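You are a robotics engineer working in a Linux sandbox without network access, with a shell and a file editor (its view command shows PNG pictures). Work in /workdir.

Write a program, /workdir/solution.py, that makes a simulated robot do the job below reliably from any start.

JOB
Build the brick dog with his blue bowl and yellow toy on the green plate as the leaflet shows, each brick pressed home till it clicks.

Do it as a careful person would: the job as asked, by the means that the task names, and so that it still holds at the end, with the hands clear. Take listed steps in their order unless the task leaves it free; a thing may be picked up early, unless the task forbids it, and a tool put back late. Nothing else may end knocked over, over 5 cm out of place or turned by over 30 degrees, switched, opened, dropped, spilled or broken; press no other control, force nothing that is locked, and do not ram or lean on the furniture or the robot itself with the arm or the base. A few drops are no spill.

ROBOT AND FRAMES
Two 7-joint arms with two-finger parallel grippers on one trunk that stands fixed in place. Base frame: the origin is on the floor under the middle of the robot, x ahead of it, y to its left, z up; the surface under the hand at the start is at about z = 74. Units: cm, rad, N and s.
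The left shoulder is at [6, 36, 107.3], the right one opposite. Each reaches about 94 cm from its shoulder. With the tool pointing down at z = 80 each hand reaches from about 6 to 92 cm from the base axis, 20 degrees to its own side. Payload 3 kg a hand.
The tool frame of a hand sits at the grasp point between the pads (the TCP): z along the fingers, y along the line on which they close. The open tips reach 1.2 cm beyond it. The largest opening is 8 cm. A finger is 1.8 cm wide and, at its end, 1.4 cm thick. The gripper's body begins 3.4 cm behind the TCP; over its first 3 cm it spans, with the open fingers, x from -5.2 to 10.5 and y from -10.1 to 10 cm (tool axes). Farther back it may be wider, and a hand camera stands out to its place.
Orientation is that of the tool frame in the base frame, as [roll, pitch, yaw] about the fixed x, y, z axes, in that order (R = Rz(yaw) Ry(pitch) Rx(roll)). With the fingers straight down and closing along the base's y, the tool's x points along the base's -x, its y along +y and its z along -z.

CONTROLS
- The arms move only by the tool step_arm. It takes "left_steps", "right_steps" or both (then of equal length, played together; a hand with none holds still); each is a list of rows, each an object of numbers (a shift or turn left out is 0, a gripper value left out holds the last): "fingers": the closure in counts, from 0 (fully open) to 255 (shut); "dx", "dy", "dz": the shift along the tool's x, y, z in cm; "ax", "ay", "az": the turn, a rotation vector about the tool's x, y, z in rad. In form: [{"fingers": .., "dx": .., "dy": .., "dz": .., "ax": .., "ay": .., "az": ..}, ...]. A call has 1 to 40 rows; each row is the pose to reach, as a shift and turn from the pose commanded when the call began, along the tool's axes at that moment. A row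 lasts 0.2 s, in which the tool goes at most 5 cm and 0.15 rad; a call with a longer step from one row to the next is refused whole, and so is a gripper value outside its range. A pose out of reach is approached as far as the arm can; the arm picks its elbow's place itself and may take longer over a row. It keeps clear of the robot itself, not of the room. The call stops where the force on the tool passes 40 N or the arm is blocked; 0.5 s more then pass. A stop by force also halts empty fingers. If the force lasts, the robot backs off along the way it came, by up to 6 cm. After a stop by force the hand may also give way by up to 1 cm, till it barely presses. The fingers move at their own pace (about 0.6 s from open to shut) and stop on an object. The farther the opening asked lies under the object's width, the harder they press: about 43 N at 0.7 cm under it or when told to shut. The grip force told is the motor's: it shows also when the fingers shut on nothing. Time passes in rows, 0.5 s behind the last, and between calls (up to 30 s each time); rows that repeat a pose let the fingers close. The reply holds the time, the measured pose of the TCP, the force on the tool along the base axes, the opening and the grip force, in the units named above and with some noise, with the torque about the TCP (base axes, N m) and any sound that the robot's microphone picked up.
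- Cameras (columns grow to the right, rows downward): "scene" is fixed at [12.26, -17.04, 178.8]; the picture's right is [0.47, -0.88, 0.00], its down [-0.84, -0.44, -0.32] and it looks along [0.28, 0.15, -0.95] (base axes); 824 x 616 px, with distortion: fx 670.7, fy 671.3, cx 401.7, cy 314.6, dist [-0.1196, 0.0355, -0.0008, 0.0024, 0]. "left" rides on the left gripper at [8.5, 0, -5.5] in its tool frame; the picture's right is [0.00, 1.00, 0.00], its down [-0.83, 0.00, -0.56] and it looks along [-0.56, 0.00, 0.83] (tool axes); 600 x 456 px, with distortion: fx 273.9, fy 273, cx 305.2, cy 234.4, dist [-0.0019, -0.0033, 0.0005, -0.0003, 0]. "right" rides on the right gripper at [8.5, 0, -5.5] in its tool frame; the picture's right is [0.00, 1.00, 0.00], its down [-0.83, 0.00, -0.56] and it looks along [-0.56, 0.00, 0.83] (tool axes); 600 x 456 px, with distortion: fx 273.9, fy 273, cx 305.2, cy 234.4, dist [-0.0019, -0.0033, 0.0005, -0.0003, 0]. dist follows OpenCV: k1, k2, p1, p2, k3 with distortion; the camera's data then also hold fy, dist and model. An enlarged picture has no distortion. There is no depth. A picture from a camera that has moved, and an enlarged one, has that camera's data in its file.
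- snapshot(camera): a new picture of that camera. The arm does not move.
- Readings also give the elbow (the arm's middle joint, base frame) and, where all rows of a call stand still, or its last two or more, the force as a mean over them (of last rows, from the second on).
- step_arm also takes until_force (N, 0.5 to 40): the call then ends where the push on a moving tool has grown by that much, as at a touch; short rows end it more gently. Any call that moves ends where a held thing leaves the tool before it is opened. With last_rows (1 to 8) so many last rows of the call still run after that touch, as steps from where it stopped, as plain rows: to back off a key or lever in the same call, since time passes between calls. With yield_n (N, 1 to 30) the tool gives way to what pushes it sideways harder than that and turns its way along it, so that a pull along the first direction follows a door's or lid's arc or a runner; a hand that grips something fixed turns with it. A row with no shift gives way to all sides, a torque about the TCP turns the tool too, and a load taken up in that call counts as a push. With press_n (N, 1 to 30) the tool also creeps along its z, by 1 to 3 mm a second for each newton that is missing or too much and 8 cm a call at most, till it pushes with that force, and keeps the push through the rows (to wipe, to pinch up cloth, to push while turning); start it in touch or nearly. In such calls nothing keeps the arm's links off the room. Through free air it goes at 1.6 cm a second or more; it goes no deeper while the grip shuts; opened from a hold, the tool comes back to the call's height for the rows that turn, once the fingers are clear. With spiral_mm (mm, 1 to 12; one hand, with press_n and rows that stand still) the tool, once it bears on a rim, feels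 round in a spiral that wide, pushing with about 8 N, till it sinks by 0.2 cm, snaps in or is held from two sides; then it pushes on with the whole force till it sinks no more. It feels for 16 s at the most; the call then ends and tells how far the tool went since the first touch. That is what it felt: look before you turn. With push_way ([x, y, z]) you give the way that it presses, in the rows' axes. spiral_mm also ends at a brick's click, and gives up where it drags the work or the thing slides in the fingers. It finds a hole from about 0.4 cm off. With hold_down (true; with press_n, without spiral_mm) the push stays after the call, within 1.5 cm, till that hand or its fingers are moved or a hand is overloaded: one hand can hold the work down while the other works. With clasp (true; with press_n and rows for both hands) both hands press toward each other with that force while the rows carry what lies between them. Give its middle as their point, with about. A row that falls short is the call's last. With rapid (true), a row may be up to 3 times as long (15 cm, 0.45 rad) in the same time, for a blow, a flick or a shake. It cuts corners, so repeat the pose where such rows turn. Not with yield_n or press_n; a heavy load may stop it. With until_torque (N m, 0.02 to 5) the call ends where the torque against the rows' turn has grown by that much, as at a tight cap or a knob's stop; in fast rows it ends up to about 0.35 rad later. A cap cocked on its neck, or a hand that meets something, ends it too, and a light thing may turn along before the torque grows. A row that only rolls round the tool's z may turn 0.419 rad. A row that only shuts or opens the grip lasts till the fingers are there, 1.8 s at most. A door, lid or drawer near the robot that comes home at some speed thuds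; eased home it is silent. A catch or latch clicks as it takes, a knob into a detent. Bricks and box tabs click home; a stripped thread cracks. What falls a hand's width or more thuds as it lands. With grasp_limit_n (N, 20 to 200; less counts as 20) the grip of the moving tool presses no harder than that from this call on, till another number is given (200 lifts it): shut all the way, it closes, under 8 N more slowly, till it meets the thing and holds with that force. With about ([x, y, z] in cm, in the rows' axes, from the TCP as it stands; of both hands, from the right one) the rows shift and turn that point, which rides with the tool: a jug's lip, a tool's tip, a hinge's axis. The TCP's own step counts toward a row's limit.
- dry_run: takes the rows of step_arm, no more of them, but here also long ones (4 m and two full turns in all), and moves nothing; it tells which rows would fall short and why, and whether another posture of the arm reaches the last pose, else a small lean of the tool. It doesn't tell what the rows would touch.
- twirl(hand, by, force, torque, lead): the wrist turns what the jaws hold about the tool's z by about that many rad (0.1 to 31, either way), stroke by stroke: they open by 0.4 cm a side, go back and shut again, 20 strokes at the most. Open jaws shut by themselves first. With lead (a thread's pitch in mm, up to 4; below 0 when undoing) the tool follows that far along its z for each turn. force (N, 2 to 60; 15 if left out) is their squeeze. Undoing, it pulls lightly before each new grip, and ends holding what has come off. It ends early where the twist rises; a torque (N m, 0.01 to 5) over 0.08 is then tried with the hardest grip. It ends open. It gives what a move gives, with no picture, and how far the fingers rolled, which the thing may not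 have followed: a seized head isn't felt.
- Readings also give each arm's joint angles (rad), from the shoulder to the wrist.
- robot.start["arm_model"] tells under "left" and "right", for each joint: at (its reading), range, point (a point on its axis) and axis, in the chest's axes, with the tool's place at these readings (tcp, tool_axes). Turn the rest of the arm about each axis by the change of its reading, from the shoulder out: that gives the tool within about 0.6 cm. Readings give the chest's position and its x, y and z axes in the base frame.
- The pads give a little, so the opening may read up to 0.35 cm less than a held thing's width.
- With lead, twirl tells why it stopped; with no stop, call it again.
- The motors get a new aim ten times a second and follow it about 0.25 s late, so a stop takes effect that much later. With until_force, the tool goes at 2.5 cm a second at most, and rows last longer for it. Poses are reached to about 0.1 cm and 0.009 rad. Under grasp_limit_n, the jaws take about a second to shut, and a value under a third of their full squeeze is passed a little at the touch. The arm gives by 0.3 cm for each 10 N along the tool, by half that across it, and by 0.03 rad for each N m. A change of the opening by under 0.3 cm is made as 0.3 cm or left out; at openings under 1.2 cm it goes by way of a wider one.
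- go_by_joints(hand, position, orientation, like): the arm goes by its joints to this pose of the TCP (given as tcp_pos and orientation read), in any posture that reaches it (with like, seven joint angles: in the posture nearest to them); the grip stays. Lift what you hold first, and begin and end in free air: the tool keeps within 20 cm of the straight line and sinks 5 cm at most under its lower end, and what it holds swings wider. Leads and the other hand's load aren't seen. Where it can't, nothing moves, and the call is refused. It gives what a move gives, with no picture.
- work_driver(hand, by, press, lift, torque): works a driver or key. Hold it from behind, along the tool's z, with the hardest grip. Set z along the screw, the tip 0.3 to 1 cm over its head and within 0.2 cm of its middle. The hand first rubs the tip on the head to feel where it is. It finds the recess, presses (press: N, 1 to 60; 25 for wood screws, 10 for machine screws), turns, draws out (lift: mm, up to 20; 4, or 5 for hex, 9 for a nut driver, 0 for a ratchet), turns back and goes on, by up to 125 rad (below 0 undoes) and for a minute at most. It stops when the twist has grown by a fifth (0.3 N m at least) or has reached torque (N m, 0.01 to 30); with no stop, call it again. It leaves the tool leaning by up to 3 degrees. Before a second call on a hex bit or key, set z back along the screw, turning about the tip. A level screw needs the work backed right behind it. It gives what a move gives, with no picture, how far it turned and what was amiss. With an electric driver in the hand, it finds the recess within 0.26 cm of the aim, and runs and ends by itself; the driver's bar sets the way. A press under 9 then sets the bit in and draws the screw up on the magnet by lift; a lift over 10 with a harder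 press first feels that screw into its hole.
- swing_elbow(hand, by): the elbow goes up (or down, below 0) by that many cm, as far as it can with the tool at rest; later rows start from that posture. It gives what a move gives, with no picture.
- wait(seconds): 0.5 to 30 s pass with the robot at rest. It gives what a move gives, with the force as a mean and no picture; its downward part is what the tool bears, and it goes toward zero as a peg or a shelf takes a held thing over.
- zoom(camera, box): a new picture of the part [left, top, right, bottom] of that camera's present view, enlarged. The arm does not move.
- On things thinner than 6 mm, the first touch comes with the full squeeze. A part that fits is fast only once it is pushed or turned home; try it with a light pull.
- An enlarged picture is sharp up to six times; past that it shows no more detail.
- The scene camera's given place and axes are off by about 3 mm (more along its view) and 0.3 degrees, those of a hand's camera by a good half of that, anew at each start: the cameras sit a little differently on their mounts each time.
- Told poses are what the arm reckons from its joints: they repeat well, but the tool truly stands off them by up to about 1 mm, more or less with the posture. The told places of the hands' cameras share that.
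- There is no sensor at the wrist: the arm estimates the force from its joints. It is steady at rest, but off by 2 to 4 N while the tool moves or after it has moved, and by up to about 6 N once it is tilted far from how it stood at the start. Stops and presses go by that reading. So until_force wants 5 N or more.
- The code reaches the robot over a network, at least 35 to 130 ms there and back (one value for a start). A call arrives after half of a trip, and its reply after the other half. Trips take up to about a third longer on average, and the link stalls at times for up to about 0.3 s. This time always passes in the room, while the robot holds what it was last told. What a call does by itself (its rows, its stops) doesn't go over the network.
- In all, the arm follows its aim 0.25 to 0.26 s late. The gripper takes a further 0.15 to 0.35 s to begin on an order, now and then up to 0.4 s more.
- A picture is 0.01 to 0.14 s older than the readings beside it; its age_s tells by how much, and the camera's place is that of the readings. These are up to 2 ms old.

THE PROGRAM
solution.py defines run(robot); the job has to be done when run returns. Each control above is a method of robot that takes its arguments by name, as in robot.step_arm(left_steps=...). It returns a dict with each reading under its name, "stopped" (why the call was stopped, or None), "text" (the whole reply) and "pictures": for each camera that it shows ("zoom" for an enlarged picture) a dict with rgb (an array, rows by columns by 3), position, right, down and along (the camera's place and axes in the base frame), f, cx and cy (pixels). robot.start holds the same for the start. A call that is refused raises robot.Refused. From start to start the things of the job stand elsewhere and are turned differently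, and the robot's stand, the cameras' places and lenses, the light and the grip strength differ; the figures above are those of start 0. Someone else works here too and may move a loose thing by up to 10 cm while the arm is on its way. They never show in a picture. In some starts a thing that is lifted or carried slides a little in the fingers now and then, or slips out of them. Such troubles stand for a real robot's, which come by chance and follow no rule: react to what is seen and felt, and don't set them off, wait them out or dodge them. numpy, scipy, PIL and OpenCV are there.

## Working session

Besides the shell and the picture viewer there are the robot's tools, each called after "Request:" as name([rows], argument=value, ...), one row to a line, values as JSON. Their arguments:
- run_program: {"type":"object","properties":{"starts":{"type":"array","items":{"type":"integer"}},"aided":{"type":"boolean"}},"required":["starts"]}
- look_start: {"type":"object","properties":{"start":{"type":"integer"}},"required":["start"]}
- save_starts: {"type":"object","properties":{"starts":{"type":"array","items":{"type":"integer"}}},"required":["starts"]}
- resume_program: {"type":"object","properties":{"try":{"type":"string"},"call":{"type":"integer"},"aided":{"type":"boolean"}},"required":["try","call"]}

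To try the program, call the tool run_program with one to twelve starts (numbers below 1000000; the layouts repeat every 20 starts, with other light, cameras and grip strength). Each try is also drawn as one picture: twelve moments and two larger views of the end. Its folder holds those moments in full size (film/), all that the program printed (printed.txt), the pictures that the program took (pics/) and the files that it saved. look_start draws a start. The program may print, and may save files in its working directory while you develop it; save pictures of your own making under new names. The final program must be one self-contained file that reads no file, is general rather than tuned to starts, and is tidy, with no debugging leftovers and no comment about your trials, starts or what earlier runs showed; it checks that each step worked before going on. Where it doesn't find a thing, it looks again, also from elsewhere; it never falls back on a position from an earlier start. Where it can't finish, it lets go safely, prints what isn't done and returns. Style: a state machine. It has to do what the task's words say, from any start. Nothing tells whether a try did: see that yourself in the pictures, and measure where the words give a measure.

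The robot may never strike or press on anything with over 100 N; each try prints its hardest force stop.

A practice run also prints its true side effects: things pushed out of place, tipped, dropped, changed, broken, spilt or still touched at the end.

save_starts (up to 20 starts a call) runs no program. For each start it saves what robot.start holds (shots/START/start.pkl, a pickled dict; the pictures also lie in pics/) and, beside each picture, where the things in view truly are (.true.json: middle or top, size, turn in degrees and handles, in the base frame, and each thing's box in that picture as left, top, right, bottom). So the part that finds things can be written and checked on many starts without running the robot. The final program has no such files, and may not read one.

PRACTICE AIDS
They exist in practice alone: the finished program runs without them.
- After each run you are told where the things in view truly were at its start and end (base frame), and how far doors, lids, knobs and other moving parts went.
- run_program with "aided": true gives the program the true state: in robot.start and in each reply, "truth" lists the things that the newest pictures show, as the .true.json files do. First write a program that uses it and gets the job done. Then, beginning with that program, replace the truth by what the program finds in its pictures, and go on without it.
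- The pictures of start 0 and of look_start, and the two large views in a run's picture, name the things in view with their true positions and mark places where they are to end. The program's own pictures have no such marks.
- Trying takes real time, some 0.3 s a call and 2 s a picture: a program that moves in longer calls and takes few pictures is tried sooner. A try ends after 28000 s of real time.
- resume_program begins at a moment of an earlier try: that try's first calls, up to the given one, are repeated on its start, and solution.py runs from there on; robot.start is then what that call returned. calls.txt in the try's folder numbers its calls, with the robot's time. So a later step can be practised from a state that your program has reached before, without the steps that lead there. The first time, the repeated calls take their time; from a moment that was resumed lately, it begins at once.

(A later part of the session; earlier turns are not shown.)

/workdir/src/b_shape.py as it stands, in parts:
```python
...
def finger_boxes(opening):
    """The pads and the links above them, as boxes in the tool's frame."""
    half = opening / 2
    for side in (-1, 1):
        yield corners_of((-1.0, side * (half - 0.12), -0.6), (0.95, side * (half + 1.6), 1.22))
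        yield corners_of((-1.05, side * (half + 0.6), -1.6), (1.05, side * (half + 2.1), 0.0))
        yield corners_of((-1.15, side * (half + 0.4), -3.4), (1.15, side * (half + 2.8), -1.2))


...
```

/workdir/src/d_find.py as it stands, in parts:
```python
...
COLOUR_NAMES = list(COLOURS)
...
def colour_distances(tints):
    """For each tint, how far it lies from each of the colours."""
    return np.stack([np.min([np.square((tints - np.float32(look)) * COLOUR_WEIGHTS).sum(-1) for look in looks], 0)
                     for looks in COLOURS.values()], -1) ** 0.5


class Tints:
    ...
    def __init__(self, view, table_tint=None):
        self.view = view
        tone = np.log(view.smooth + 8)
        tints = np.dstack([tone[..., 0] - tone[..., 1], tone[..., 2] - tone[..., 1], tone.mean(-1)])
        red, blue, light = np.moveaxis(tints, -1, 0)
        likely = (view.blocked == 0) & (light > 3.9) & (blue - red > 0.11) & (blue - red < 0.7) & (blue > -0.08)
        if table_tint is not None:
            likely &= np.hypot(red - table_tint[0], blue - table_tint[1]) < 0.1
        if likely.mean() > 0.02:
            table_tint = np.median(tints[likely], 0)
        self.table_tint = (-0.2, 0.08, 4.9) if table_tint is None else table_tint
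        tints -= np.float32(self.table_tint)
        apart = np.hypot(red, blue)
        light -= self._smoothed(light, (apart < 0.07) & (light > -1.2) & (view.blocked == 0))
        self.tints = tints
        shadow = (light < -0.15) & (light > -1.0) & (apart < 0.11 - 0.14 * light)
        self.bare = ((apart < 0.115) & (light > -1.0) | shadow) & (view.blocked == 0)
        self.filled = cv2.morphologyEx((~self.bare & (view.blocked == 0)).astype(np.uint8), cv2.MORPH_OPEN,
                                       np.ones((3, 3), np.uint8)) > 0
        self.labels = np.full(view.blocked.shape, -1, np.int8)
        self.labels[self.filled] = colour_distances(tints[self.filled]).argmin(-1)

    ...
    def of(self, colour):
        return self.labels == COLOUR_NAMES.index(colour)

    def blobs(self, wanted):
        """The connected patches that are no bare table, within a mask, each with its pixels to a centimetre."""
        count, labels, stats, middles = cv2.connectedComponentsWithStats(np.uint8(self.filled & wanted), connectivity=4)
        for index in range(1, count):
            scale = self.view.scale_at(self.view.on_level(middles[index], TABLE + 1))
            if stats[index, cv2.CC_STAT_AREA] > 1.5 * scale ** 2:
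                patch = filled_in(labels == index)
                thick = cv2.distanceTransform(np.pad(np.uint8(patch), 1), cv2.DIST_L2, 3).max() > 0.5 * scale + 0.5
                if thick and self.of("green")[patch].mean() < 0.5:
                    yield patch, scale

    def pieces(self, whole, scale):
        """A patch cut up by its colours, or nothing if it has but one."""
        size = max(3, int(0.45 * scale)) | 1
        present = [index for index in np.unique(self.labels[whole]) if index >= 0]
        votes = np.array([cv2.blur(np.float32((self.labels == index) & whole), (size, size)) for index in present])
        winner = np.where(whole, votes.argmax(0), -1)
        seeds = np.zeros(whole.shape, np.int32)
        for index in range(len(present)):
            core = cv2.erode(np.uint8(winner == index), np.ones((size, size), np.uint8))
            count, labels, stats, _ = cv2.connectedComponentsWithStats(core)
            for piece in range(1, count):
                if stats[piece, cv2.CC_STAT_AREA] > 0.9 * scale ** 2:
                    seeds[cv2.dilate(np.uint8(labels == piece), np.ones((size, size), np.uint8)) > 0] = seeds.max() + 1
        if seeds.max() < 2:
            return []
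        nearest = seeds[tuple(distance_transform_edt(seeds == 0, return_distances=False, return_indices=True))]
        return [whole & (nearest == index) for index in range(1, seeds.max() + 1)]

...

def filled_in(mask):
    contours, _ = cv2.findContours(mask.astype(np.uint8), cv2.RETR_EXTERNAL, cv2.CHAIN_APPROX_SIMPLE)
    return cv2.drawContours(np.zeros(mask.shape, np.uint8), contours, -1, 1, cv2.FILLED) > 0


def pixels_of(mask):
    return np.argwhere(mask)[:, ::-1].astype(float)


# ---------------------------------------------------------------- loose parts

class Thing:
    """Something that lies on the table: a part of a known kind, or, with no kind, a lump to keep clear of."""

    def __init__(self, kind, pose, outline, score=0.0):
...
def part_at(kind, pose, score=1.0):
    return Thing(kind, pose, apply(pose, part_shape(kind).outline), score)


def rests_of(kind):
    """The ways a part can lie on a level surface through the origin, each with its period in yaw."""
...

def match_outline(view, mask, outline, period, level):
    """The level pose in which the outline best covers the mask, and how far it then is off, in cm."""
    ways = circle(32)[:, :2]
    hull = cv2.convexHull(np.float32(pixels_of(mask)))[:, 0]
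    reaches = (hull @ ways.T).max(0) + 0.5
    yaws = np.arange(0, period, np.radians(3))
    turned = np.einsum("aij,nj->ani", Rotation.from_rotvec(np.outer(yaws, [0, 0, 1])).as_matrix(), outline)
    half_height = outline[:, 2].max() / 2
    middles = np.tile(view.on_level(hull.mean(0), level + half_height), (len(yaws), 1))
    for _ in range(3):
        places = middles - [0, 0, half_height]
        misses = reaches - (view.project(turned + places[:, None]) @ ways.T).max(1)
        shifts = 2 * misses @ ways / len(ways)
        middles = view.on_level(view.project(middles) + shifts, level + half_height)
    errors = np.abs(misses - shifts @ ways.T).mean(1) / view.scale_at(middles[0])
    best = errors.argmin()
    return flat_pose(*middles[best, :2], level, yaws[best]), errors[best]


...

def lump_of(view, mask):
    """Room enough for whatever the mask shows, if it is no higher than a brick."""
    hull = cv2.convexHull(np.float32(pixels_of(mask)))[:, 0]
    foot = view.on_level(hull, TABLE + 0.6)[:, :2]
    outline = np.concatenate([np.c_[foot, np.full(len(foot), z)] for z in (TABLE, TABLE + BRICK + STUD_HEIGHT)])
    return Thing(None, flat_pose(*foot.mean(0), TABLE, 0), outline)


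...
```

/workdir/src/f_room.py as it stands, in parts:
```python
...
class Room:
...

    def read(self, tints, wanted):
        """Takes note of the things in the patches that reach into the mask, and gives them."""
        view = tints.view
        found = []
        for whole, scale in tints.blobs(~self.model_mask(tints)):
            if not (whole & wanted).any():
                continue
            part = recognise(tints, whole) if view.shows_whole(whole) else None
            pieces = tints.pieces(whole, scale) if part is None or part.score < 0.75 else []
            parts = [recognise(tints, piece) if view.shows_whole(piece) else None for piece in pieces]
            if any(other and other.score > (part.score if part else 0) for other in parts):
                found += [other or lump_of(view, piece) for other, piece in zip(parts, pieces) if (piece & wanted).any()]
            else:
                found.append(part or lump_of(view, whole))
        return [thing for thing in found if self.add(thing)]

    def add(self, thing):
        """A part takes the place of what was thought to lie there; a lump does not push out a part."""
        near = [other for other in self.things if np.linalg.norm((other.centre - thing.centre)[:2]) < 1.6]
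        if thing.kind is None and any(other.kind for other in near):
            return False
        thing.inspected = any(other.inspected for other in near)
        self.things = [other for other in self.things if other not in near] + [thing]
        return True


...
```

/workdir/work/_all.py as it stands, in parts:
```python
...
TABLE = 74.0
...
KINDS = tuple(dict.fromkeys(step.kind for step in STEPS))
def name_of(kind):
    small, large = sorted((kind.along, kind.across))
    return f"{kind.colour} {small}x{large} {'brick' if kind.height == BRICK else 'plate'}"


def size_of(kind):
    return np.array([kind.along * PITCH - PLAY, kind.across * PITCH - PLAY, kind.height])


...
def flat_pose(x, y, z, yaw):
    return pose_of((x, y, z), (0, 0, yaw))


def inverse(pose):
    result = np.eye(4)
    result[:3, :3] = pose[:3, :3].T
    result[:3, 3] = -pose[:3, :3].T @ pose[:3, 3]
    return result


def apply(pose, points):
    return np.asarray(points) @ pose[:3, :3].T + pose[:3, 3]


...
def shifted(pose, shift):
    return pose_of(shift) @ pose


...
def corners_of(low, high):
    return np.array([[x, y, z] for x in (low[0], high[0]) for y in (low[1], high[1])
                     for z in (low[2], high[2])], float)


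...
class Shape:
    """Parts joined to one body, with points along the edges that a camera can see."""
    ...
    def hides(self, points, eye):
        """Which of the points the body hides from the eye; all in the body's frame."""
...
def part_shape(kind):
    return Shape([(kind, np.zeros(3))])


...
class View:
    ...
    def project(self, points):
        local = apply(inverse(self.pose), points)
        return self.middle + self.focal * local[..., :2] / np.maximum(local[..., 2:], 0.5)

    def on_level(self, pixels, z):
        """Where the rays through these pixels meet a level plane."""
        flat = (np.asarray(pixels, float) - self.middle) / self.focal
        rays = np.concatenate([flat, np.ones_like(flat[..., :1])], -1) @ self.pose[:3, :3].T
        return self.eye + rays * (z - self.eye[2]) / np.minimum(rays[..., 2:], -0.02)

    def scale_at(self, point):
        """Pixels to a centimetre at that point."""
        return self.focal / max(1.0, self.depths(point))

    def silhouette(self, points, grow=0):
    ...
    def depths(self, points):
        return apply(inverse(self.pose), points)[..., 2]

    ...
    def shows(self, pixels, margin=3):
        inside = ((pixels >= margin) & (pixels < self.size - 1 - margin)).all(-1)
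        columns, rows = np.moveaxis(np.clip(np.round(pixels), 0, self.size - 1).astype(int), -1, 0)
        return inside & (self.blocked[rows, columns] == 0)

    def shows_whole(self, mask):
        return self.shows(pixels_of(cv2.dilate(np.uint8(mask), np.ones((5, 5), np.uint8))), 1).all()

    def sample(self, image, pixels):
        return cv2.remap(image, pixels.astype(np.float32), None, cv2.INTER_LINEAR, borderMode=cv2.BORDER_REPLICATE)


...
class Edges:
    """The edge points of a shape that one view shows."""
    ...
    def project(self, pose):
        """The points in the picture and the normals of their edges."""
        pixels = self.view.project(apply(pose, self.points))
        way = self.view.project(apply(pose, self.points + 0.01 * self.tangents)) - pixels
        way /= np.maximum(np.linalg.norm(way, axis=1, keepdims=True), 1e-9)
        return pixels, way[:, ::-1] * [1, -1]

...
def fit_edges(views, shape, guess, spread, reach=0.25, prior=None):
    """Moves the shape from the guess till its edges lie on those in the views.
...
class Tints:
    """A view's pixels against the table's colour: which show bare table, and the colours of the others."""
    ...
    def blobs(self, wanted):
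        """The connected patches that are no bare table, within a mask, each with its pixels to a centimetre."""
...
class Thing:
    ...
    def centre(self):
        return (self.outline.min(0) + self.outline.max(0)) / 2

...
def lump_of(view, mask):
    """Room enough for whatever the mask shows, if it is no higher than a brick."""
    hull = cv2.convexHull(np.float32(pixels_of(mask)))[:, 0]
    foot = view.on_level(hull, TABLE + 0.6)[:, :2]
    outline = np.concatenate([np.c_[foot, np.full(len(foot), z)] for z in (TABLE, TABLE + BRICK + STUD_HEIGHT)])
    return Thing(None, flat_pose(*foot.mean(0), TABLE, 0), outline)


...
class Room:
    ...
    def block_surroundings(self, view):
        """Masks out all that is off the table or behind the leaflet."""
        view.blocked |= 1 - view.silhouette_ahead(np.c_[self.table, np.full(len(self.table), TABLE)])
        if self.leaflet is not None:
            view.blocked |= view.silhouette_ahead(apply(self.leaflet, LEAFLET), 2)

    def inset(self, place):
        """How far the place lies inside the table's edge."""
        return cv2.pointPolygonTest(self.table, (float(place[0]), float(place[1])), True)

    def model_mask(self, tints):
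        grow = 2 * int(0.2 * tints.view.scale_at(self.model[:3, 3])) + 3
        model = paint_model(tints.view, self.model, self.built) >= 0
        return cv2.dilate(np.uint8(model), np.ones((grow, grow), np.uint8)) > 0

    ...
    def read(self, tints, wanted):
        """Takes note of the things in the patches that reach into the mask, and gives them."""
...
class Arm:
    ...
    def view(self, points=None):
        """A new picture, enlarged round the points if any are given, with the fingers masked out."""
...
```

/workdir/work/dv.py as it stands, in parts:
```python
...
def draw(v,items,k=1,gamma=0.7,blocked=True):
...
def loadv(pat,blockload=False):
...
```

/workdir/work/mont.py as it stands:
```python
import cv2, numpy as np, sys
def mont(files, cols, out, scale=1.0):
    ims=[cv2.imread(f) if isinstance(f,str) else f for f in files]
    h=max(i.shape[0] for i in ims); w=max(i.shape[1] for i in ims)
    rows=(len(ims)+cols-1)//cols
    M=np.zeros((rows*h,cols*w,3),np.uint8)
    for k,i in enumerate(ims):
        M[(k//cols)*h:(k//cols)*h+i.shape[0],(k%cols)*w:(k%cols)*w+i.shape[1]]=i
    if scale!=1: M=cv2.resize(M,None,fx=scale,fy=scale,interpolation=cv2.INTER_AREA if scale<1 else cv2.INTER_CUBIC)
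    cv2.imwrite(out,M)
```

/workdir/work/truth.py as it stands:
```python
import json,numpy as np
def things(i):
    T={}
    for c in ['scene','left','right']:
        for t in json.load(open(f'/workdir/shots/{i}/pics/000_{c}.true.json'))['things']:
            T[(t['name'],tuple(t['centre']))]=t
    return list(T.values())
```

```bash
cd /workdir && python - <<'E'
import re
def sub(f,a,b):
    s=open(f).read(); assert s.count(a)==1,(f,a,s.count(a)); open(f,'w').write(s.replace(a,b))
sub('src/b_shape.py','''    """The pads and the links above them, as boxes in the tool's frame."""
    half = opening / 2
''','''    """The palm, the pads and the links between them, as boxes in the tool's frame."""
    half = opening / 2
    yield corners_of((-2.5, -10.5, -5.0), (2.6, 10.5, -3.15))
''')
E
cd work && cat > t13.py <<'E'
from dv import *
rows=[]
for run in ('010_start1','010_start7','010_start12'):
  for f in sorted(glob.glob(f'/workdir/runs/{run}/v*.pkl')):
    if not any(s in f for s in ('APPROACH.','SEARCH.','SURVEY.','VERIFY.')): continue
    v=loadv(run+'/'+f.split('/')[-1][:4],True); R=v.room
    if R.model is None or not R.things: continue
    R.block_surroundings(v); t=Tints(v,v.d['tint'])
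    g=np.hypot(*[cv2.Sobel(v.smooth,cv2.CV_32F,*k,scale=1/8) for k in ((1,0),(0,1))]).max(-1)
    for p,sc in t.blobs(~R.model_mask(t)):
        real=any(th.kind and (p&(v.silhouette(th.outline)>0)).sum()>0.3*p.sum() for th in R.things if v.depths(th.outline).min()>2)
        inner=(cv2.dilate(np.uint8(p),np.ones((3,3),np.uint8))>0)&(cv2.dilate(v.blocked,np.ones((7,7),np.uint8))==0)
        l=lump_of(v,p)
        rows.append((real,np.percentile(g[inner],90) if inner.any() else 0,R.inset(l.centre),p.sum()/sc**2,sc,v.shows_whole(p),v.name,l.centre[:2].round(0)))
real=[r for r in rows if r[0]]; print(len(real),np.percentile([r[1] for r in real],[0,1,5,50]),np.percentile([r[2] for r in real],[0,1,5,50]),np.percentile([r[3] for r in real],[0,1,99,100]))
for r in sorted(real,key=lambda r:r[1])[:6]: print('real g%.1f inset %.1f area %.0f sc %.1f'%r[1:5],*r[5:])
for r in sorted([r for r in rows if not r[0]],key=lambda r:r[1]): print('g%.1f inset %.1f area %.0f sc %.1f'%r[1:5],*r[5:])
E
python t13.py
```

```text
394 [ 4.189  8.262 11.378 25.255] [ 5.814  6.425  7.684 17.907] [ 1.994  2.166 32.717 40.795]
real g4.2 inset 29.6 area 10 sc 18.4 True start7 v118_9_APPROACH [70. 25.]
real g6.4 inset 17.8 area 10 sc 17.7 False start1 v049_2_APPROACH [46. -7.]
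real g7.3 inset 15.4 area 17 sc 15.8 True start12 v147_12_APPROACH [48. -5.]
real g7.5 inset 20.0 area 7 sc 23.5 False start7 v064_4_VERIFY [57.  2.]
real g8.3 inset 11.4 area 16 sc 8.9 False start1 v078_5_VERIFY [ 39. -52.]
real g8.4 inset 25.6 area 2 sc 24.6 False start12 v040_1_VERIFY [ 58. -36.]
g1.4 inset 6.4 area 8 sc 25.0 False start12 v117_9_APPROACH [39. -2.]
g2.0 inset 18.4 area 11 sc 10.2 False start1 v178_14_APPROACH [79. 15.]
g2.3 inset 5.6 area 2 sc 16.6 True start12 v326_16_SEARCH [38.  6.]
g2.3 inset 5.0 area 2 sc 15.5 True start12 v222_16_SEARCH [37.  9.]
g2.3 inset 16.2 area 2 sc 16.8 False start12 v030_0_APPROACH [ 49. -31.]
g2.4 inset 13.3 area 8 sc 17.5 True start1 v107_8_APPROACH [ 41. -11.]
g2.4 inset 5.0 area 2 sc 15.3 True start12 v284_16_SEARCH [37.  9.]
g2.4 inset 12.9 area 2 sc 19.5 True start12 v187_15_APPROACH [45.  5.]
g2.4 inset 4.9 area 2 sc 15.4 True start12 v231_16_SEARCH [37.  9.]
g2.5 inset 5.0 area 2 sc 15.3 True start12 v326_16_SEARCH [37.  9.]
g2.5 inset 5.0 area 2 sc 15.3 True start12 v294_16_SEARCH [37.  9.]
g2.5 inset 5.0 area 2 sc 15.3 True start12 v262_16_SEARCH [37.  9.]
g2.6 inset 26.0 area 4 sc 20.1 False start1 v079_5_APPROACH [ 54. -39.]
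g2.6 inset 16.5 area 6 sc 9.6 True start12 v186_15_VERIFY [ 49. -15.]
g2.6 inset 5.0 area 2 sc 15.3 True start12 v304_16_SEARCH [37.  9.]
g2.7 inset 4.5 area 34 sc 18.7 False start1 v127_10_APPROACH [ 32. -77.]
g2.7 inset 5.0 area 2 sc 15.3 True start12 v252_16_SEARCH [37.  9.]
g2.8 inset 4.7 area 2 sc 12.0 True start12 v277_16_SEARCH [37.  9.]
g2.8 inset 3.5 area 15 sc 20.7 False start1 v132_10_APPROACH [ 31. -67.]
g2.8 inset 5.0 area 2 sc 15.3 True start12 v340_16_SEARCH [37.  9.]
g2.9 inset 4.9 area 2 sc 11.9 True start12 v307_16_SEARCH [37.  9.]
g2.9 inset 4.8 area 2 sc 11.9 True start12 v319_16_SEARCH [37.  9.]
g3.0 inset 4.8 area 2 sc 12.0 True start12 v242_16_SEARCH [37.  9.]
g3.2 inset 4.8 area 2 sc 11.9 True start12 v330_16_SEARCH [37.  9.]
g3.2 inset 4.8 area 2 sc 11.9 True start12 v343_16_SEARCH [37.  9.]
g3.2 inset 4.8 area 2 sc 11.9 True start12 v287_16_SEARCH [37.  9.]
g3.2 inset 4.8 area 2 sc 11.9 True start12 v255_16_SEARCH [37.  9.]
g3.2 inset 4.8 area 2 sc 12.0 True start12 v297_16_SEARCH [37.  9.]
g3.4 inset 4.9 area 2 sc 11.9 True start12 v265_16_SEARCH [37.  9.]
g3.6 inset 4.2 area 4 sc 9.9 True start1 v161_13_VERIFY [ 32. -45.]
g4.1 inset 9.5 area 3 sc 10.3 True start12 v281_16_SEARCH [42. 15.]
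g4.3 inset 9.5 area 3 sc 10.2 True start12 v323_16_SEARCH [42. 15.]
g4.4 inset 9.5 area 3 sc 10.3 True start12 v214_16_SEARCH [42. 16.]
g4.4 inset 1.8 area 3 sc 12.0 True start1 v165_13_SEARCH [ 30. -26.]
g4.5 inset 9.5 area 3 sc 10.2 True start12 v301_16_SEARCH [42. 16.]
g4.5 inset 9.6 area 3 sc 10.3 True start12 v291_16_SEARCH [42. 16.]
g4.5 inset 9.5 area 3 sc 10.3 True start12 v311_16_SEARCH [42. 16.]
g4.6 inset 9.5 area 3 sc 10.2 True start12 v269_16_SEARCH [42. 16.]
g4.7 inset 9.5 area 3 sc 10.3 True start12 v237_16_SEARCH [42. 16.]
g4.7 inset 9.5 area 3 sc 10.3 True start12 v259_16_SEARCH [42. 16.]
g4.8 inset 9.5 area 3 sc 10.2 True start12 v228_16_SEARCH [42. 16.]
g4.8 inset 9.5 area 3 sc 10.3 True start12 v334_16_SEARCH [42. 16.]
g4.9 inset 9.6 area 3 sc 10.3 True start12 v246_16_SEARCH [42. 16.]
g5.3 inset 7.2 area 3 sc 9.9 True start1 v161_13_VERIFY [ 35. -55.]
g5.6 inset 1.8 area 6 sc 17.1 True start1 v088_6_APPROACH [ 30. -61.]
g6.4 inset 4.5 area 41 sc 9.3 False start1 v161_13_VERIFY [ 32. -56.]
g6.5 inset 19.6 area 5 sc 12.1 False start7 v118_9_APPROACH [57.  7.]
g12.8 inset 1.5 area 14 sc 17.5 False start1 v088_6_APPROACH [ 29. -66.]
g13.0 inset 0.6 area 8 sc 23.8 False start12 v162_13_APPROACH [ 33. -17.]
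g13.0 inset 0.6 area 8 sc 23.9 False start12 v164_13_APPROACH [ 33. -17.]
g14.0 inset 34.1 area 21 sc 16.9 True start1 v150_12_APPROACH [63. 12.]
g14.7 inset 30.6 area 10 sc 4.9 False start12 v020_0_SURVEY [ 71. -53.]
g15.2 inset 15.1 area 27 sc 6.4 True start12 v020_0_SURVEY [ 48. -59.]
g16.0 inset 14.3 area 7 sc 13.5 False start1 v149_12_VERIFY [42. -1.]
g17.2 inset 24.3 area 15 sc 5.7 True start12 v020_0_SURVEY [ 57. -37.]
g18.9 inset 29.2 area 15 sc 5.7 True start1 v018_0_SURVEY [ 57. -46.]
g20.1 inset 23.5 area 39 sc 5.5 True start7 v021_0_SURVEY [ 61. -54.]
g20.7 inset 1.7 area 5 sc 4.1 False start12 v020_0_SURVEY [90. 43.]
g20.7 inset 12.8 area 5 sc 13.8 True start12 v041_1_APPROACH [ 45. -12.]
g20.8 inset 11.6 area 29 sc 7.2 True start1 v018_0_SURVEY [ 39. -53.]
g20.8 inset 14.6 area 10 sc 11.7 True start12 v281_16_SEARCH [47. 13.]
g21.3 inset 14.7 area 10 sc 11.7 True start12 v214_16_SEARCH [47. 13.]
g21.6 inset 14.7 area 10 sc 11.7 True start12 v323_16_SEARCH [47. 13.]
g22.2 inset 0.8 area 14 sc 20.4 False start7 v029_0_APPROACH [ 38. -15.]
g22.5 inset 15.5 area 11 sc 10.7 True start1 v130_10_SEARCH [ 43. -56.]
g22.6 inset 30.0 area 32 sc 5.1 False start1 v018_0_SURVEY [ 67. -41.]
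g23.0 inset 14.9 area 16 sc 6.8 True start1 v018_0_SURVEY [ 43. -40.]
g23.3 inset 14.7 area 10 sc 11.7 True start12 v269_16_SEARCH [47. 13.]
g23.3 inset 14.7 area 10 sc 11.7 True start12 v301_16_SEARCH [47. 13.]
g23.6 inset 16.7 area 7 sc 6.6 False start1 v018_0_SURVEY [ 44. -63.]
g23.6 inset 14.6 area 10 sc 11.7 True start12 v259_16_SEARCH [47. 13.]
g23.7 inset 14.7 area 10 sc 11.7 True start12 v291_16_SEARCH [47. 13.]
g23.9 inset 14.7 area 10 sc 11.7 True start12 v334_16_SEARCH [47. 13.]
g24.0 inset 14.7 area 10 sc 11.7 True start12 v311_16_SEARCH [47. 13.]
g24.7 inset 8.3 area 42 sc 7.0 True start12 v020_0_SURVEY [ 41. -38.]
g24.8 inset 14.7 area 10 sc 11.7 True start12 v237_16_SEARCH [47. 13.]
g25.0 inset 14.7 area 9 sc 11.6 True start12 v228_16_SEARCH [47. 13.]
g25.1 inset 21.2 area 6 sc 6.3 True start1 v018_0_SURVEY [ 49. -48.]
g25.7 inset 14.6 area 10 sc 11.7 True start12 v246_16_SEARCH [47. 13.]
g25.8 inset 0.5 area 5 sc 25.9 False start7 v088_6_APPROACH [ 38. -28.]
g26.4 inset 14.2 area 6 sc 7.0 True start1 v165_13_SEARCH [42.  0.]
g26.6 inset 16.5 area 13 sc 6.7 True start1 v029_0_SURVEY [ 44. -65.]
g26.6 inset 6.8 area 14 sc 6.7 True start7 v021_0_SURVEY [ 44. -47.]
g26.8 inset 12.2 area 26 sc 6.3 True start7 v021_0_SURVEY [ 49. -35.]
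g27.7 inset 30.9 area 12 sc 4.9 True start12 v028_0_SURVEY [ 71. -53.]
g27.7 inset 2.1 area 21 sc 4.2 False start1 v018_0_SURVEY [87. 47.]
g28.0 inset 29.1 area 14 sc 5.7 True start1 v018_0_SURVEY [ 57. -35.]
g28.0 inset 1.0 area 17 sc 16.4 False start12 v262_16_SEARCH [33. 12.]
g28.1 inset 1.0 area 17 sc 16.5 False start12 v326_16_SEARCH [33. 12.]
g28.2 inset 31.5 area 12 sc 11.7 True start7 v067_4_SEARCH [ 69. -17.]
g28.3 inset 16.8 area 15 sc 5.9 True start7 v021_0_SURVEY [ 54. -41.]
g29.8 inset 14.2 area 9 sc 12.4 True start1 v126_10_VERIFY [42. -1.]
g30.0 inset 13.1 area 14 sc 6.6 True start12 v020_0_SURVEY [ 46. -26.]
g30.1 inset 14.4 area 8 sc 13.0 False start1 v118_9_APPROACH [42. -1.]
g30.7 inset 1.0 area 17 sc 16.5 False start12 v240_16_SEARCH [33. 12.]
g30.7 inset 1.0 area 17 sc 16.5 False start12 v304_16_SEARCH [33. 12.]
g31.7 inset 14.4 area 10 sc 11.2 True start1 v117_9_VERIFY [42. -1.]
g32.9 inset 14.4 area 9 sc 10.7 True start1 v140_11_VERIFY [42. -1.]
g38.9 inset 21.5 area 6 sc 13.1 True start1 v165_13_SEARCH [ 49. -41.]
```

```bash
cd /workdir && python - <<'E'
def sub(f,a,b):
    s=open(f).read(); assert s.count(a)==1,(f,a,s.count(a)); open(f,'w').write(s.replace(a,b))
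f='src/d_find.py'
sub(f,'''        tints = np.dstack([tone[..., 0] - tone[..., 1], tone[..., 2] - tone[..., 1], tone.mean(-1)])
''','''        self.steepness = cv2.morphologyEx(tone, cv2.MORPH_GRADIENT, np.ones((5, 5), np.uint8)).max(-1)
        tints = np.dstack([tone[..., 0] - tone[..., 1], tone[..., 2] - tone[..., 1], tone.mean(-1)])
''')
sub(f,'''                if thick and self.of("green")[patch].mean() < 0.5:
                    yield patch, scale
''','''                if thick and self.sharpness(patch) > 0.2 and self.of("green")[patch].mean() < 0.5:
                    yield patch, scale

    def sharpness(self, patch):
        """How abruptly the patch ends. Glare on the table fades out, a part does not."""
        rim = patch & (cv2.erode(np.uint8(patch), np.ones((3, 3), np.uint8)) == 0)
        rim &= cv2.dilate(self.view.blocked, np.ones((7, 7), np.uint8)) == 0
        return np.percentile(self.steepness[rim], 80) if rim.any() else 0.0
''')
E
cd work && cat > t14.py <<'E'
from dv import *
from truth import things
import sys
rows=[]
orig=Tints.sharpness
Tints.sharpness=lambda s,p:1
for run in ('010_start1','010_start7','010_start12'):
  for f in sorted(glob.glob(f'/workdir/runs/{run}/v*.pkl')):
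    if not any(s in f for s in ('APPROACH','SEARCH','SURVEY','VERIFY')): continue
    if int(f.split('/')[-1][1:4])>235: continue
    v=loadv(run+'/'+f.split('/')[-1][:4],True); R=v.room
    if R.model is None or not R.things: continue
    R.block_surroundings(v); t=Tints(v,v.d['tint'])
    for p,sc in t.blobs(~R.model_mask(t)):
        real=any(th.kind and (p&(v.silhouette(th.outline)>0)).sum()>0.3*p.sum() for th in R.things if v.depths(th.outline).min()>2)
        l=lump_of(v,p)
        rows.append((real,orig(t,p),R.inset(l.centre),p.sum()/sc**2,sc,v.shows_whole(p),v.name,l.centre[:2].round(0)))
real=[r for r in rows if r[0]]; print(len(real),np.percentile([r[1] for r in real],[0,1,5,50]))
for r in sorted(real,key=lambda r:r[1])[:8]: print('real g%.2f inset %.1f area %.0f sc %.1f'%r[1:5],*r[5:])
for r in sorted([r for r in rows if not r[0] and r[1]<.5],key=lambda r:r[1]): print('g%.2f inset %.1f area %.0f sc %.1f'%r[1:5],*r[5:])
print(things(1)[0])
E
python t14.py
```

```text
461 [0.5   0.622 0.738 1.431]
real g0.50 inset 5.8 area 14 sc 7.2 False start12 v028_0_SURVEY [ 38. -15.]
real g0.53 inset 30.7 area 18 sc 10.3 False start7 v109_8_APPROACH [68.  3.]
real g0.53 inset 31.2 area 15 sc 11.3 False start1 v141_11_APPROACH [66. 17.]
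real g0.60 inset 11.6 area 10 sc 11.6 True start12 v080_5_VERIFY [ 44. -26.]
real g0.62 inset 22.2 area 25 sc 19.4 True start12 v030_0_APPROACH [ 55. -35.]
real g0.62 inset 17.4 area 3 sc 12.8 False start7 v079_5_APPROACH [ 55. -39.]
real g0.63 inset 24.0 area 15 sc 49.3 True start12 v031_0_APPROACH_z [ 56. -36.]
real g0.65 inset 32.2 area 15 sc 25.5 False start1 v028_0_SURVEY_z [65. 16.]
g0.04 inset 6.4 area 8 sc 25.0 False start12 v117_9_APPROACH [39. -2.]
g0.06 inset 16.5 area 6 sc 9.6 True start12 v186_15_VERIFY [ 49. -15.]
g0.06 inset 4.9 area 2 sc 15.4 True start12 v231_16_SEARCH [37.  9.]
g0.06 inset 12.9 area 2 sc 19.5 True start12 v187_15_APPROACH [45.  5.]
g0.06 inset 5.0 area 2 sc 15.5 True start12 v222_16_SEARCH [37.  9.]
g0.06 inset 16.2 area 2 sc 16.8 False start12 v030_0_APPROACH [ 49. -31.]
g0.06 inset 13.3 area 8 sc 17.5 True start1 v107_8_APPROACH [ 41. -11.]
g0.07 inset 26.0 area 4 sc 20.1 False start1 v079_5_APPROACH [ 54. -39.]
g0.08 inset 4.5 area 34 sc 18.7 False start1 v127_10_APPROACH [ 32. -77.]
g0.10 inset 9.5 area 3 sc 10.2 True start12 v228_16_SEARCH [42. 16.]
g0.11 inset 9.5 area 3 sc 10.3 True start12 v214_16_SEARCH [42. 16.]
g0.11 inset 3.5 area 15 sc 20.7 False start1 v132_10_APPROACH [ 31. -67.]
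g0.12 inset 1.8 area 3 sc 12.0 True start1 v165_13_SEARCH [ 30. -26.]
g0.12 inset 4.2 area 4 sc 9.9 True start1 v161_13_VERIFY [ 32. -45.]
g0.17 inset 4.5 area 41 sc 9.3 False start1 v161_13_VERIFY [ 32. -56.]
g0.18 inset 19.6 area 5 sc 12.1 False start7 v118_9_APPROACH [57.  7.]
g0.19 inset 7.2 area 3 sc 9.9 True start1 v161_13_VERIFY [ 35. -55.]
g0.23 inset 18.4 area 11 sc 10.2 False start1 v178_14_APPROACH [79. 15.]
g0.26 inset 1.8 area 6 sc 17.1 True start1 v088_6_APPROACH [ 30. -61.]
g0.40 inset 1.7 area 5 sc 4.1 False start12 v020_0_SURVEY [90. 43.]
g0.47 inset 1.5 area 14 sc 17.5 False start1 v088_6_APPROACH [ 29. -66.]
g0.49 inset 22.7 area 15 sc 27.0 False start7 v024_0_SURVEY_z [ 60. -53.]
{'name': 'green base plate', 'centre': [41.7, -22.4, 74.5], 'size': [19.2, 9.6, 1.1], 'yaw': -161.0, 'tilt': 0, 'foot_top_z': [74.0, 75.1], 'box': [352, -4, 470, 133]}
```

```bash
cd /workdir && sed -i 's/self.sharpness(patch) > 0.2/self.sharpness(patch) > 0.3/' src/d_find.py && cd work && python -c "
from truth import things
print(sorted(set(t['name'] for i in range(3) for t in things(i))))" && cat > t15.py <<'E'
from dv import *
from truth import things
import sys
def tk(t):
    n=t['name']; s=sorted(t['size'][:2]); return (n.split()[0],round(s[0]/1.6),round(s[1]/1.6),t['size'][2]>1.5)
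def kk(k): return (k.colour,min(k.along,k.across),max(k.along,k.across),k.height>1)
bad=[];n=0;sc_=[]
runs=sys.argv[1:] or ['010_start1','010_start7','010_start12']
for run in runs:
  T=[t for t in things(int(run.split('start')[1])%20) if t['size'][2]<3 and t['size'][0]<15]
  for f in sorted(glob.glob(f'/workdir/runs/{run}/v*.pkl')):
    if not any(s in f for s in ('APPROACH','SEARCH','SURVEY_z')): continue
    if int(f.split('/')[-1][1:4])>235: continue
    v=loadv(run+'/'+f.split('/')[-1][:4],True); R=v.room
    if R.model is None: continue
    R.block_surroundings(v); t=Tints(v,v.d['tint']); R.things=[]
    if '_z' not in f: continue
    for th in R.read(t,np.ones(t.filled.shape,bool)):
        m=v.silhouette(th.outline)>0
        if th.kind is None and not v.shows_whole(m): continue
        near=[q for q in T if np.hypot(*(np.array(q['centre'][:2])-th.centre[:2]))<1.2]; n+=1
        if th.kind: sc_.append(th.score)
        if th.kind is None or not th.upright or near and tk(near[0])!=kk(th.kind):
            print(v.name,th.kind and name_of(th.kind),'%.2f'%th.score,th.upright,th.centre[:2].round(0),near and near[0]['name'],'sc %.0f'%v.scale_at(th.centre))
            x,y=v.project(th.centre).astype(int); r=int(4*v.scale_at(th.centre))
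            im=cv2.getRectSubPix(draw(v,[]),(2*r,2*r),(int(x),int(y))); im=cv2.resize(im,(200,200)); cv2.putText(im,v.name[5:15],(2,12),0,.45,(0,255,255)); bad.append(im)
print(n,len(bad),np.percentile(sc_,[0,5,50]))
if bad: mont(bad,8,'m0.png',1)
E
python t15.py
```

```text
['beige two-by-three brick', 'black one-by-two brick', 'black one-by-two building plate', 'black two-by-two building plate', 'blue two-by-two brick', 'brown one-by-two brick', 'brown two-by-eight building plate', 'brown two-by-four brick', 'brown two-by-two brick', 'green base plate', 'leaflet', 'orange two-by-two building plate', 'red two-by-two building plate', 'white one-by-two building plate', 'white two-by-two brick', 'yellow two-by-two brick']
start1 v109_8_APPROACH_z None 0.00 False [42. -2.] [] sc 48
start1 v109_8_APPROACH_z None 0.00 False [41.  0.] [] sc 45
start7 v066_4_APPROACH_z None 0.00 False [ 69. -17.] orange two-by-two building plate sc 64
start7 v069_4_SEARCH_z None 0.00 False [50.  9.] [] sc 33
start12 v032_0_APPROACH_z None 0.00 False [ 46. -12.] white one-by-two building plate sc 49
start12 v213_16_APPROACH_z None 0.00 False [48. 13.] [] sc 74
start12 v227_16_APPROACH_z None 0.00 False [48. 13.] [] sc 73
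start12 v229_16_SEARCH_z None 0.00 False [48. 13.] [] sc 49
163 8 [0.555 0.662 0.899]
```

View /workdir/work/m0.png

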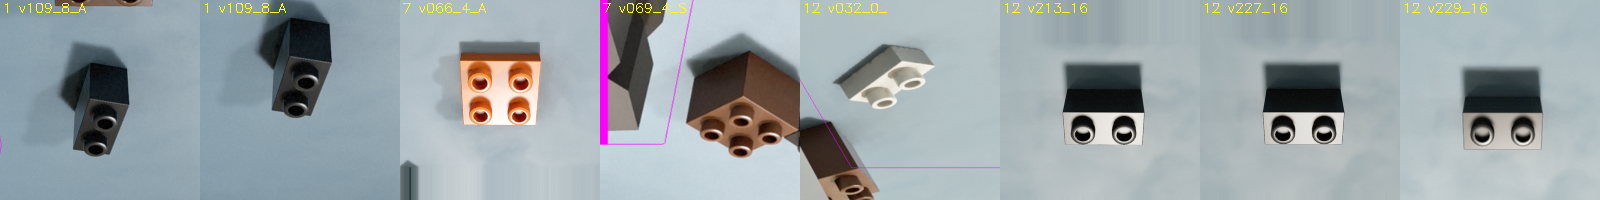

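```bash
cd /workdir && cp -r src work/src_010 && python - <<'E'
import re
f='src/d_find.py'
s=open(f).read()
a=s.index('    def pieces(self, whole, scale):'); b=s.index('def filled_in(mask):')
s=s[:a]+'''    def colour_cost(self, colour, mask):
        """How far the mask is from showing that colour. Glare whitens any part, so it takes more to pass as white."""
        misses = colour_distances(self.tints[mask])
        index = COLOUR_NAMES.index(colour)
        return float(np.percentile(misses[:, index] - 0.7 * misses.min(1), 70 if colour == "white" else 35))


'''+s[b:]
a=s.index('def match_outline('); b=s.index('def lump_of(')
s=s[:a]+'''def doubled(ways):
    """Directions with their angles doubled, so that opposite ones agree, and their lengths squared."""
    return np.stack([ways[..., 0] ** 2 - ways[..., 1] ** 2, 2 * ways[..., 0] * ways[..., 1]], -1)


def edge_field(view, mask, level):
    """The edges round the mask as if they lay on a level plane: a grid of their directions, and its first corner."""
    foot = view.on_level(hull_of(mask), level)[:, :2]
    origin = foot.min(0) - 1.5
    cells = np.moveaxis(np.indices(np.int32(np.minimum(np.ptp(foot, axis=0) + 3, 30) / GRID)), 0, -1)
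    pixels = view.project(np.dstack([origin + cells * GRID, np.full(cells.shape[:2], level)]))
    blur = 0.5 * GRID * view.scale_at(np.r_[foot.mean(0), level])
    tone = np.log(view.sample(cv2.GaussianBlur(view.smooth, (0, 0), blur), pixels) + 25)
    field = doubled(np.stack(np.gradient(tone, axis=(0, 1)), -1)).mean(2)
    near = cv2.dilate(view.sample(np.uint8(mask), pixels), np.ones((7, 7), np.uint8)) * view.shows(pixels)
    return np.float32(field / (np.linalg.norm(field, axis=-1, keepdims=True) + 0.03 ** 2) * near[..., None]), origin


def sweep(view, mask, kind, rest, period):
    """Slides the part over the mask in every turn. Gives the pose in which its edges best meet those seen."""
    shape = part_shape(kind)
    level = TABLE + apply(rest, shape.outline)[:, 2].max() - 0.2
    field, origin = edge_field(view, mask, level)
    middle = origin + np.array(field.shape[:2]) * GRID / 2
    best, best_pose = 0.1, None
    for yaw in np.arange(0, period, 0.4 / np.linalg.norm(size_of(kind))):
        pose = flat_pose(*middle, TABLE, yaw) @ rest
        seen = ~shape.hides(shape.points, apply(inverse(pose), view.eye))
        places, ahead = (view.on_level(view.project(apply(pose, points[seen])), level)[:, :2]
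                         for points in (shape.points, shape.points + 0.01 * shape.tangents))
        ways = (ahead - places) / np.maximum(np.linalg.norm(ahead - places, axis=1, keepdims=True), 1e-9)
        cells = np.int32(np.round((places - places.min(0)) / GRID))
        if (cells.max(0) < field.shape[:2]).all():
            template = np.zeros((*(cells.max(0) + 1), 2), np.float32)
            np.add.at(template, tuple(cells.T), -doubled(ways) / len(cells))
            _, match, _, corner = cv2.minMaxLoc(cv2.matchTemplate(field, template, cv2.TM_CCORR))
            if match > best:
                best, best_pose = match, shifted(pose, (*(origin + np.array(corner[::-1]) * GRID - places.min(0)), 0))
    return best_pose


def appraise(tints, mask, kind, guess):
    """The part fitted to the picture, with a score for its edges, its colour and how much of the mask it covers."""
    view, shape, upward = tints.view, part_shape(kind), np.abs(guess[2, :3])
    fit = fit_edges([view], shape, guess, np.r_[0.4 - 0.3 * upward, 0.004 + 0.15 * upward], reach=0.15)
    part = part_at(kind, fit.pose, 0.0)
    edges = Edges(view, shape, fit.pose)
    own = (view.silhouette(part.outline) > 0) & (view.blocked == 0)
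    if len(edges.points) > 20 and view.shows(view.project(part.outline)).mean() > 0.6:
        agreement, studs = edges.agreement(fit.pose), edges.sort != Shape.BOX
        plain = min(agreement[~studs].mean(), agreement[studs].mean() + 0.2) if part.upright else agreement.mean() - 0.1
        spill = (mask & ~own & tints.of(kind.colour) & ~tints.shady).sum() + 0.2 * (mask & ~own).sum()
        covered = (own & mask).sum() / (own.sum() + spill)
        part.score = 0.6 * plain + 0.4 * covered - tints.colour_cost(kind.colour, own)
    return part


def recognise(tints, mask):
    """The part that best explains the mask or a piece of it, or None."""
    view = tints.view
    scale = view.scale_at(view.on_level(hull_of(mask).mean(0), TABLE + 1))
    areas = (colour_distances(tints.tints[mask]) < 0.3).sum(0) / scale ** 2
    kinds = [kind for kind in KINDS if areas[COLOUR_NAMES.index(kind.colour)] > 0.25 * kind.along * kind.across]
    parts = []
    for rests in (slice(0, 1), slice(1, None)):
        guesses = [(kind, sweep(view, mask, kind, *rest)) for kind in kinds for rest in list(rests_of(kind))[rests]]
        parts += [appraise(tints, mask, kind, guess) for kind, guess in guesses if guess is not None]
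        if any(part.score > 0.62 for part in parts):
            break
    return max((part for part in parts if part.score > 0.5), key=lambda part: part.score, default=None)


'''+s[b:]
s=s.replace('''def pixels_of(mask):
    return np.argwhere(mask)[:, ::-1].astype(float)
''','''def pixels_of(mask):
    return np.argwhere(mask)[:, ::-1].astype(float)


def hull_of(mask):
    return cv2.convexHull(cv2.findNonZero(np.uint8(mask)))[:, 0].astype(float)
''')
s=s.replace('''    hull = cv2.convexHull(np.float32(pixels_of(mask)))[:, 0]
    foot = view.on_level(hull, TABLE + 0.6)[:, :2]''','''    foot = view.on_level(hull_of(mask), TABLE + 0.6)[:, :2]''')
s=s.replace('''        self.bare = ((apart''','''        self.shady = (light < -0.5) & (light > -1.7) & (apart < 0.3)
        self.bare = ((apart''')
s=s.replace('''# ---------------------------------------------------------------- loose parts
''','''# ---------------------------------------------------------------- loose parts

GRID = 0.1

''')
open(f,'w').write(s)
f='src/f_room.py'
s=open(f).read()
a=s.index('    def read(self, tints, wanted):'); b=s.index('    def add(self, thing):')
s=s[:a]+'''    def read(self, tints, wanted):
        """Takes note of the things in the patches that reach into the mask, and gives them."""
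        view, found = tints.view, []
        patches = list(tints.blobs(~self.model_mask(tints)))
        while patches:
            patch, scale = patches.pop()
            if not (patch & wanted).any():
                continue
            part = recognise(tints, patch)
            found.append(part or lump_of(view, patch))
            if part:
                rest = patch & (view.silhouette(part.outline, int(0.15 * scale) + 1) == 0)
                patches += [(piece, scale) for piece, _ in tints.blobs(rest) if tints.shady[piece].mean() < 0.5]
        return [thing for thing in found if self.add(thing)]

'''+s[b:]
open(f,'w').write(s)
E
cd work && time python t15.py
```

```text
start1 v006_0_SURVEY_z white 1x2 plate 0.68 False [ 56. -35.] [] sc 13
start1 v006_0_SURVEY_z white 1x2 plate 0.63 False [ 56. -45.] [] sc 13
start1 v006_0_SURVEY_z orange 2x2 plate 0.72 False [56. -3.] orange two-by-two building plate sc 13
start1 v010_0_SURVEY_z black 1x2 brick 0.66 False [42. -1.] [] sc 34
start1 v012_0_SURVEY_z yellow 2x2 brick 0.56 False [39.  7.] yellow two-by-two brick sc 36
start1 v015_0_SURVEY_z orange 2x2 plate 0.52 False [56. -1.] [] sc 29
start1 v019_0_SURVEY_z red 2x2 plate 0.78 False [ 44. -64.] red two-by-two building plate sc 30
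start1 v024_0_SURVEY_z white 2x2 brick 0.81 False [ 56. -45.] white two-by-two brick sc 28
start1 v080_5_APPROACH_z white 1x2 plate 0.56 False [ 59. -46.] [] sc 41
start1 v108_8_APPROACH_z black 1x2 plate 0.76 True [ 36. -10.] black two-by-two building plate sc 38
start7 v010_0_SURVEY_z black 1x2 plate 0.61 False [57.  3.] [] sc 28
start7 v015_0_SURVEY_z white 1x2 plate 0.50 False [ 61. -28.] [] sc 26
start7 v023_0_SURVEY_z white 1x2 plate 0.66 False [ 58. -29.] white two-by-two brick sc 27
start7 v089_6_APPROACH_z white 1x2 plate 0.50 False [ 53. -40.] white two-by-two brick sc 40
start12 v008_0_SURVEY_z white 1x2 plate 0.58 False [ 44. -26.] white two-by-two brick sc 32
start12 v009_0_SURVEY_z black 2x2 plate 0.69 False [46. 13.] [] sc 31
start12 v013_0_SURVEY_z brown 2x2 brick 0.68 True [41. 10.] beige two-by-three brick sc 34
start12 v022_0_SURVEY_z orange 2x2 plate 0.69 False [ 45. -36.] [] sc 32
start12 v213_16_APPROACH_z None 0.00 False [48. 13.] [] sc 74
start12 v227_16_APPROACH_z None 0.00 False [48. 13.] [] sc 73
212 20 [0.501 0.625 0.887]
real	1m35.631s
user	1m35.728s
sys	0m0.368s
```

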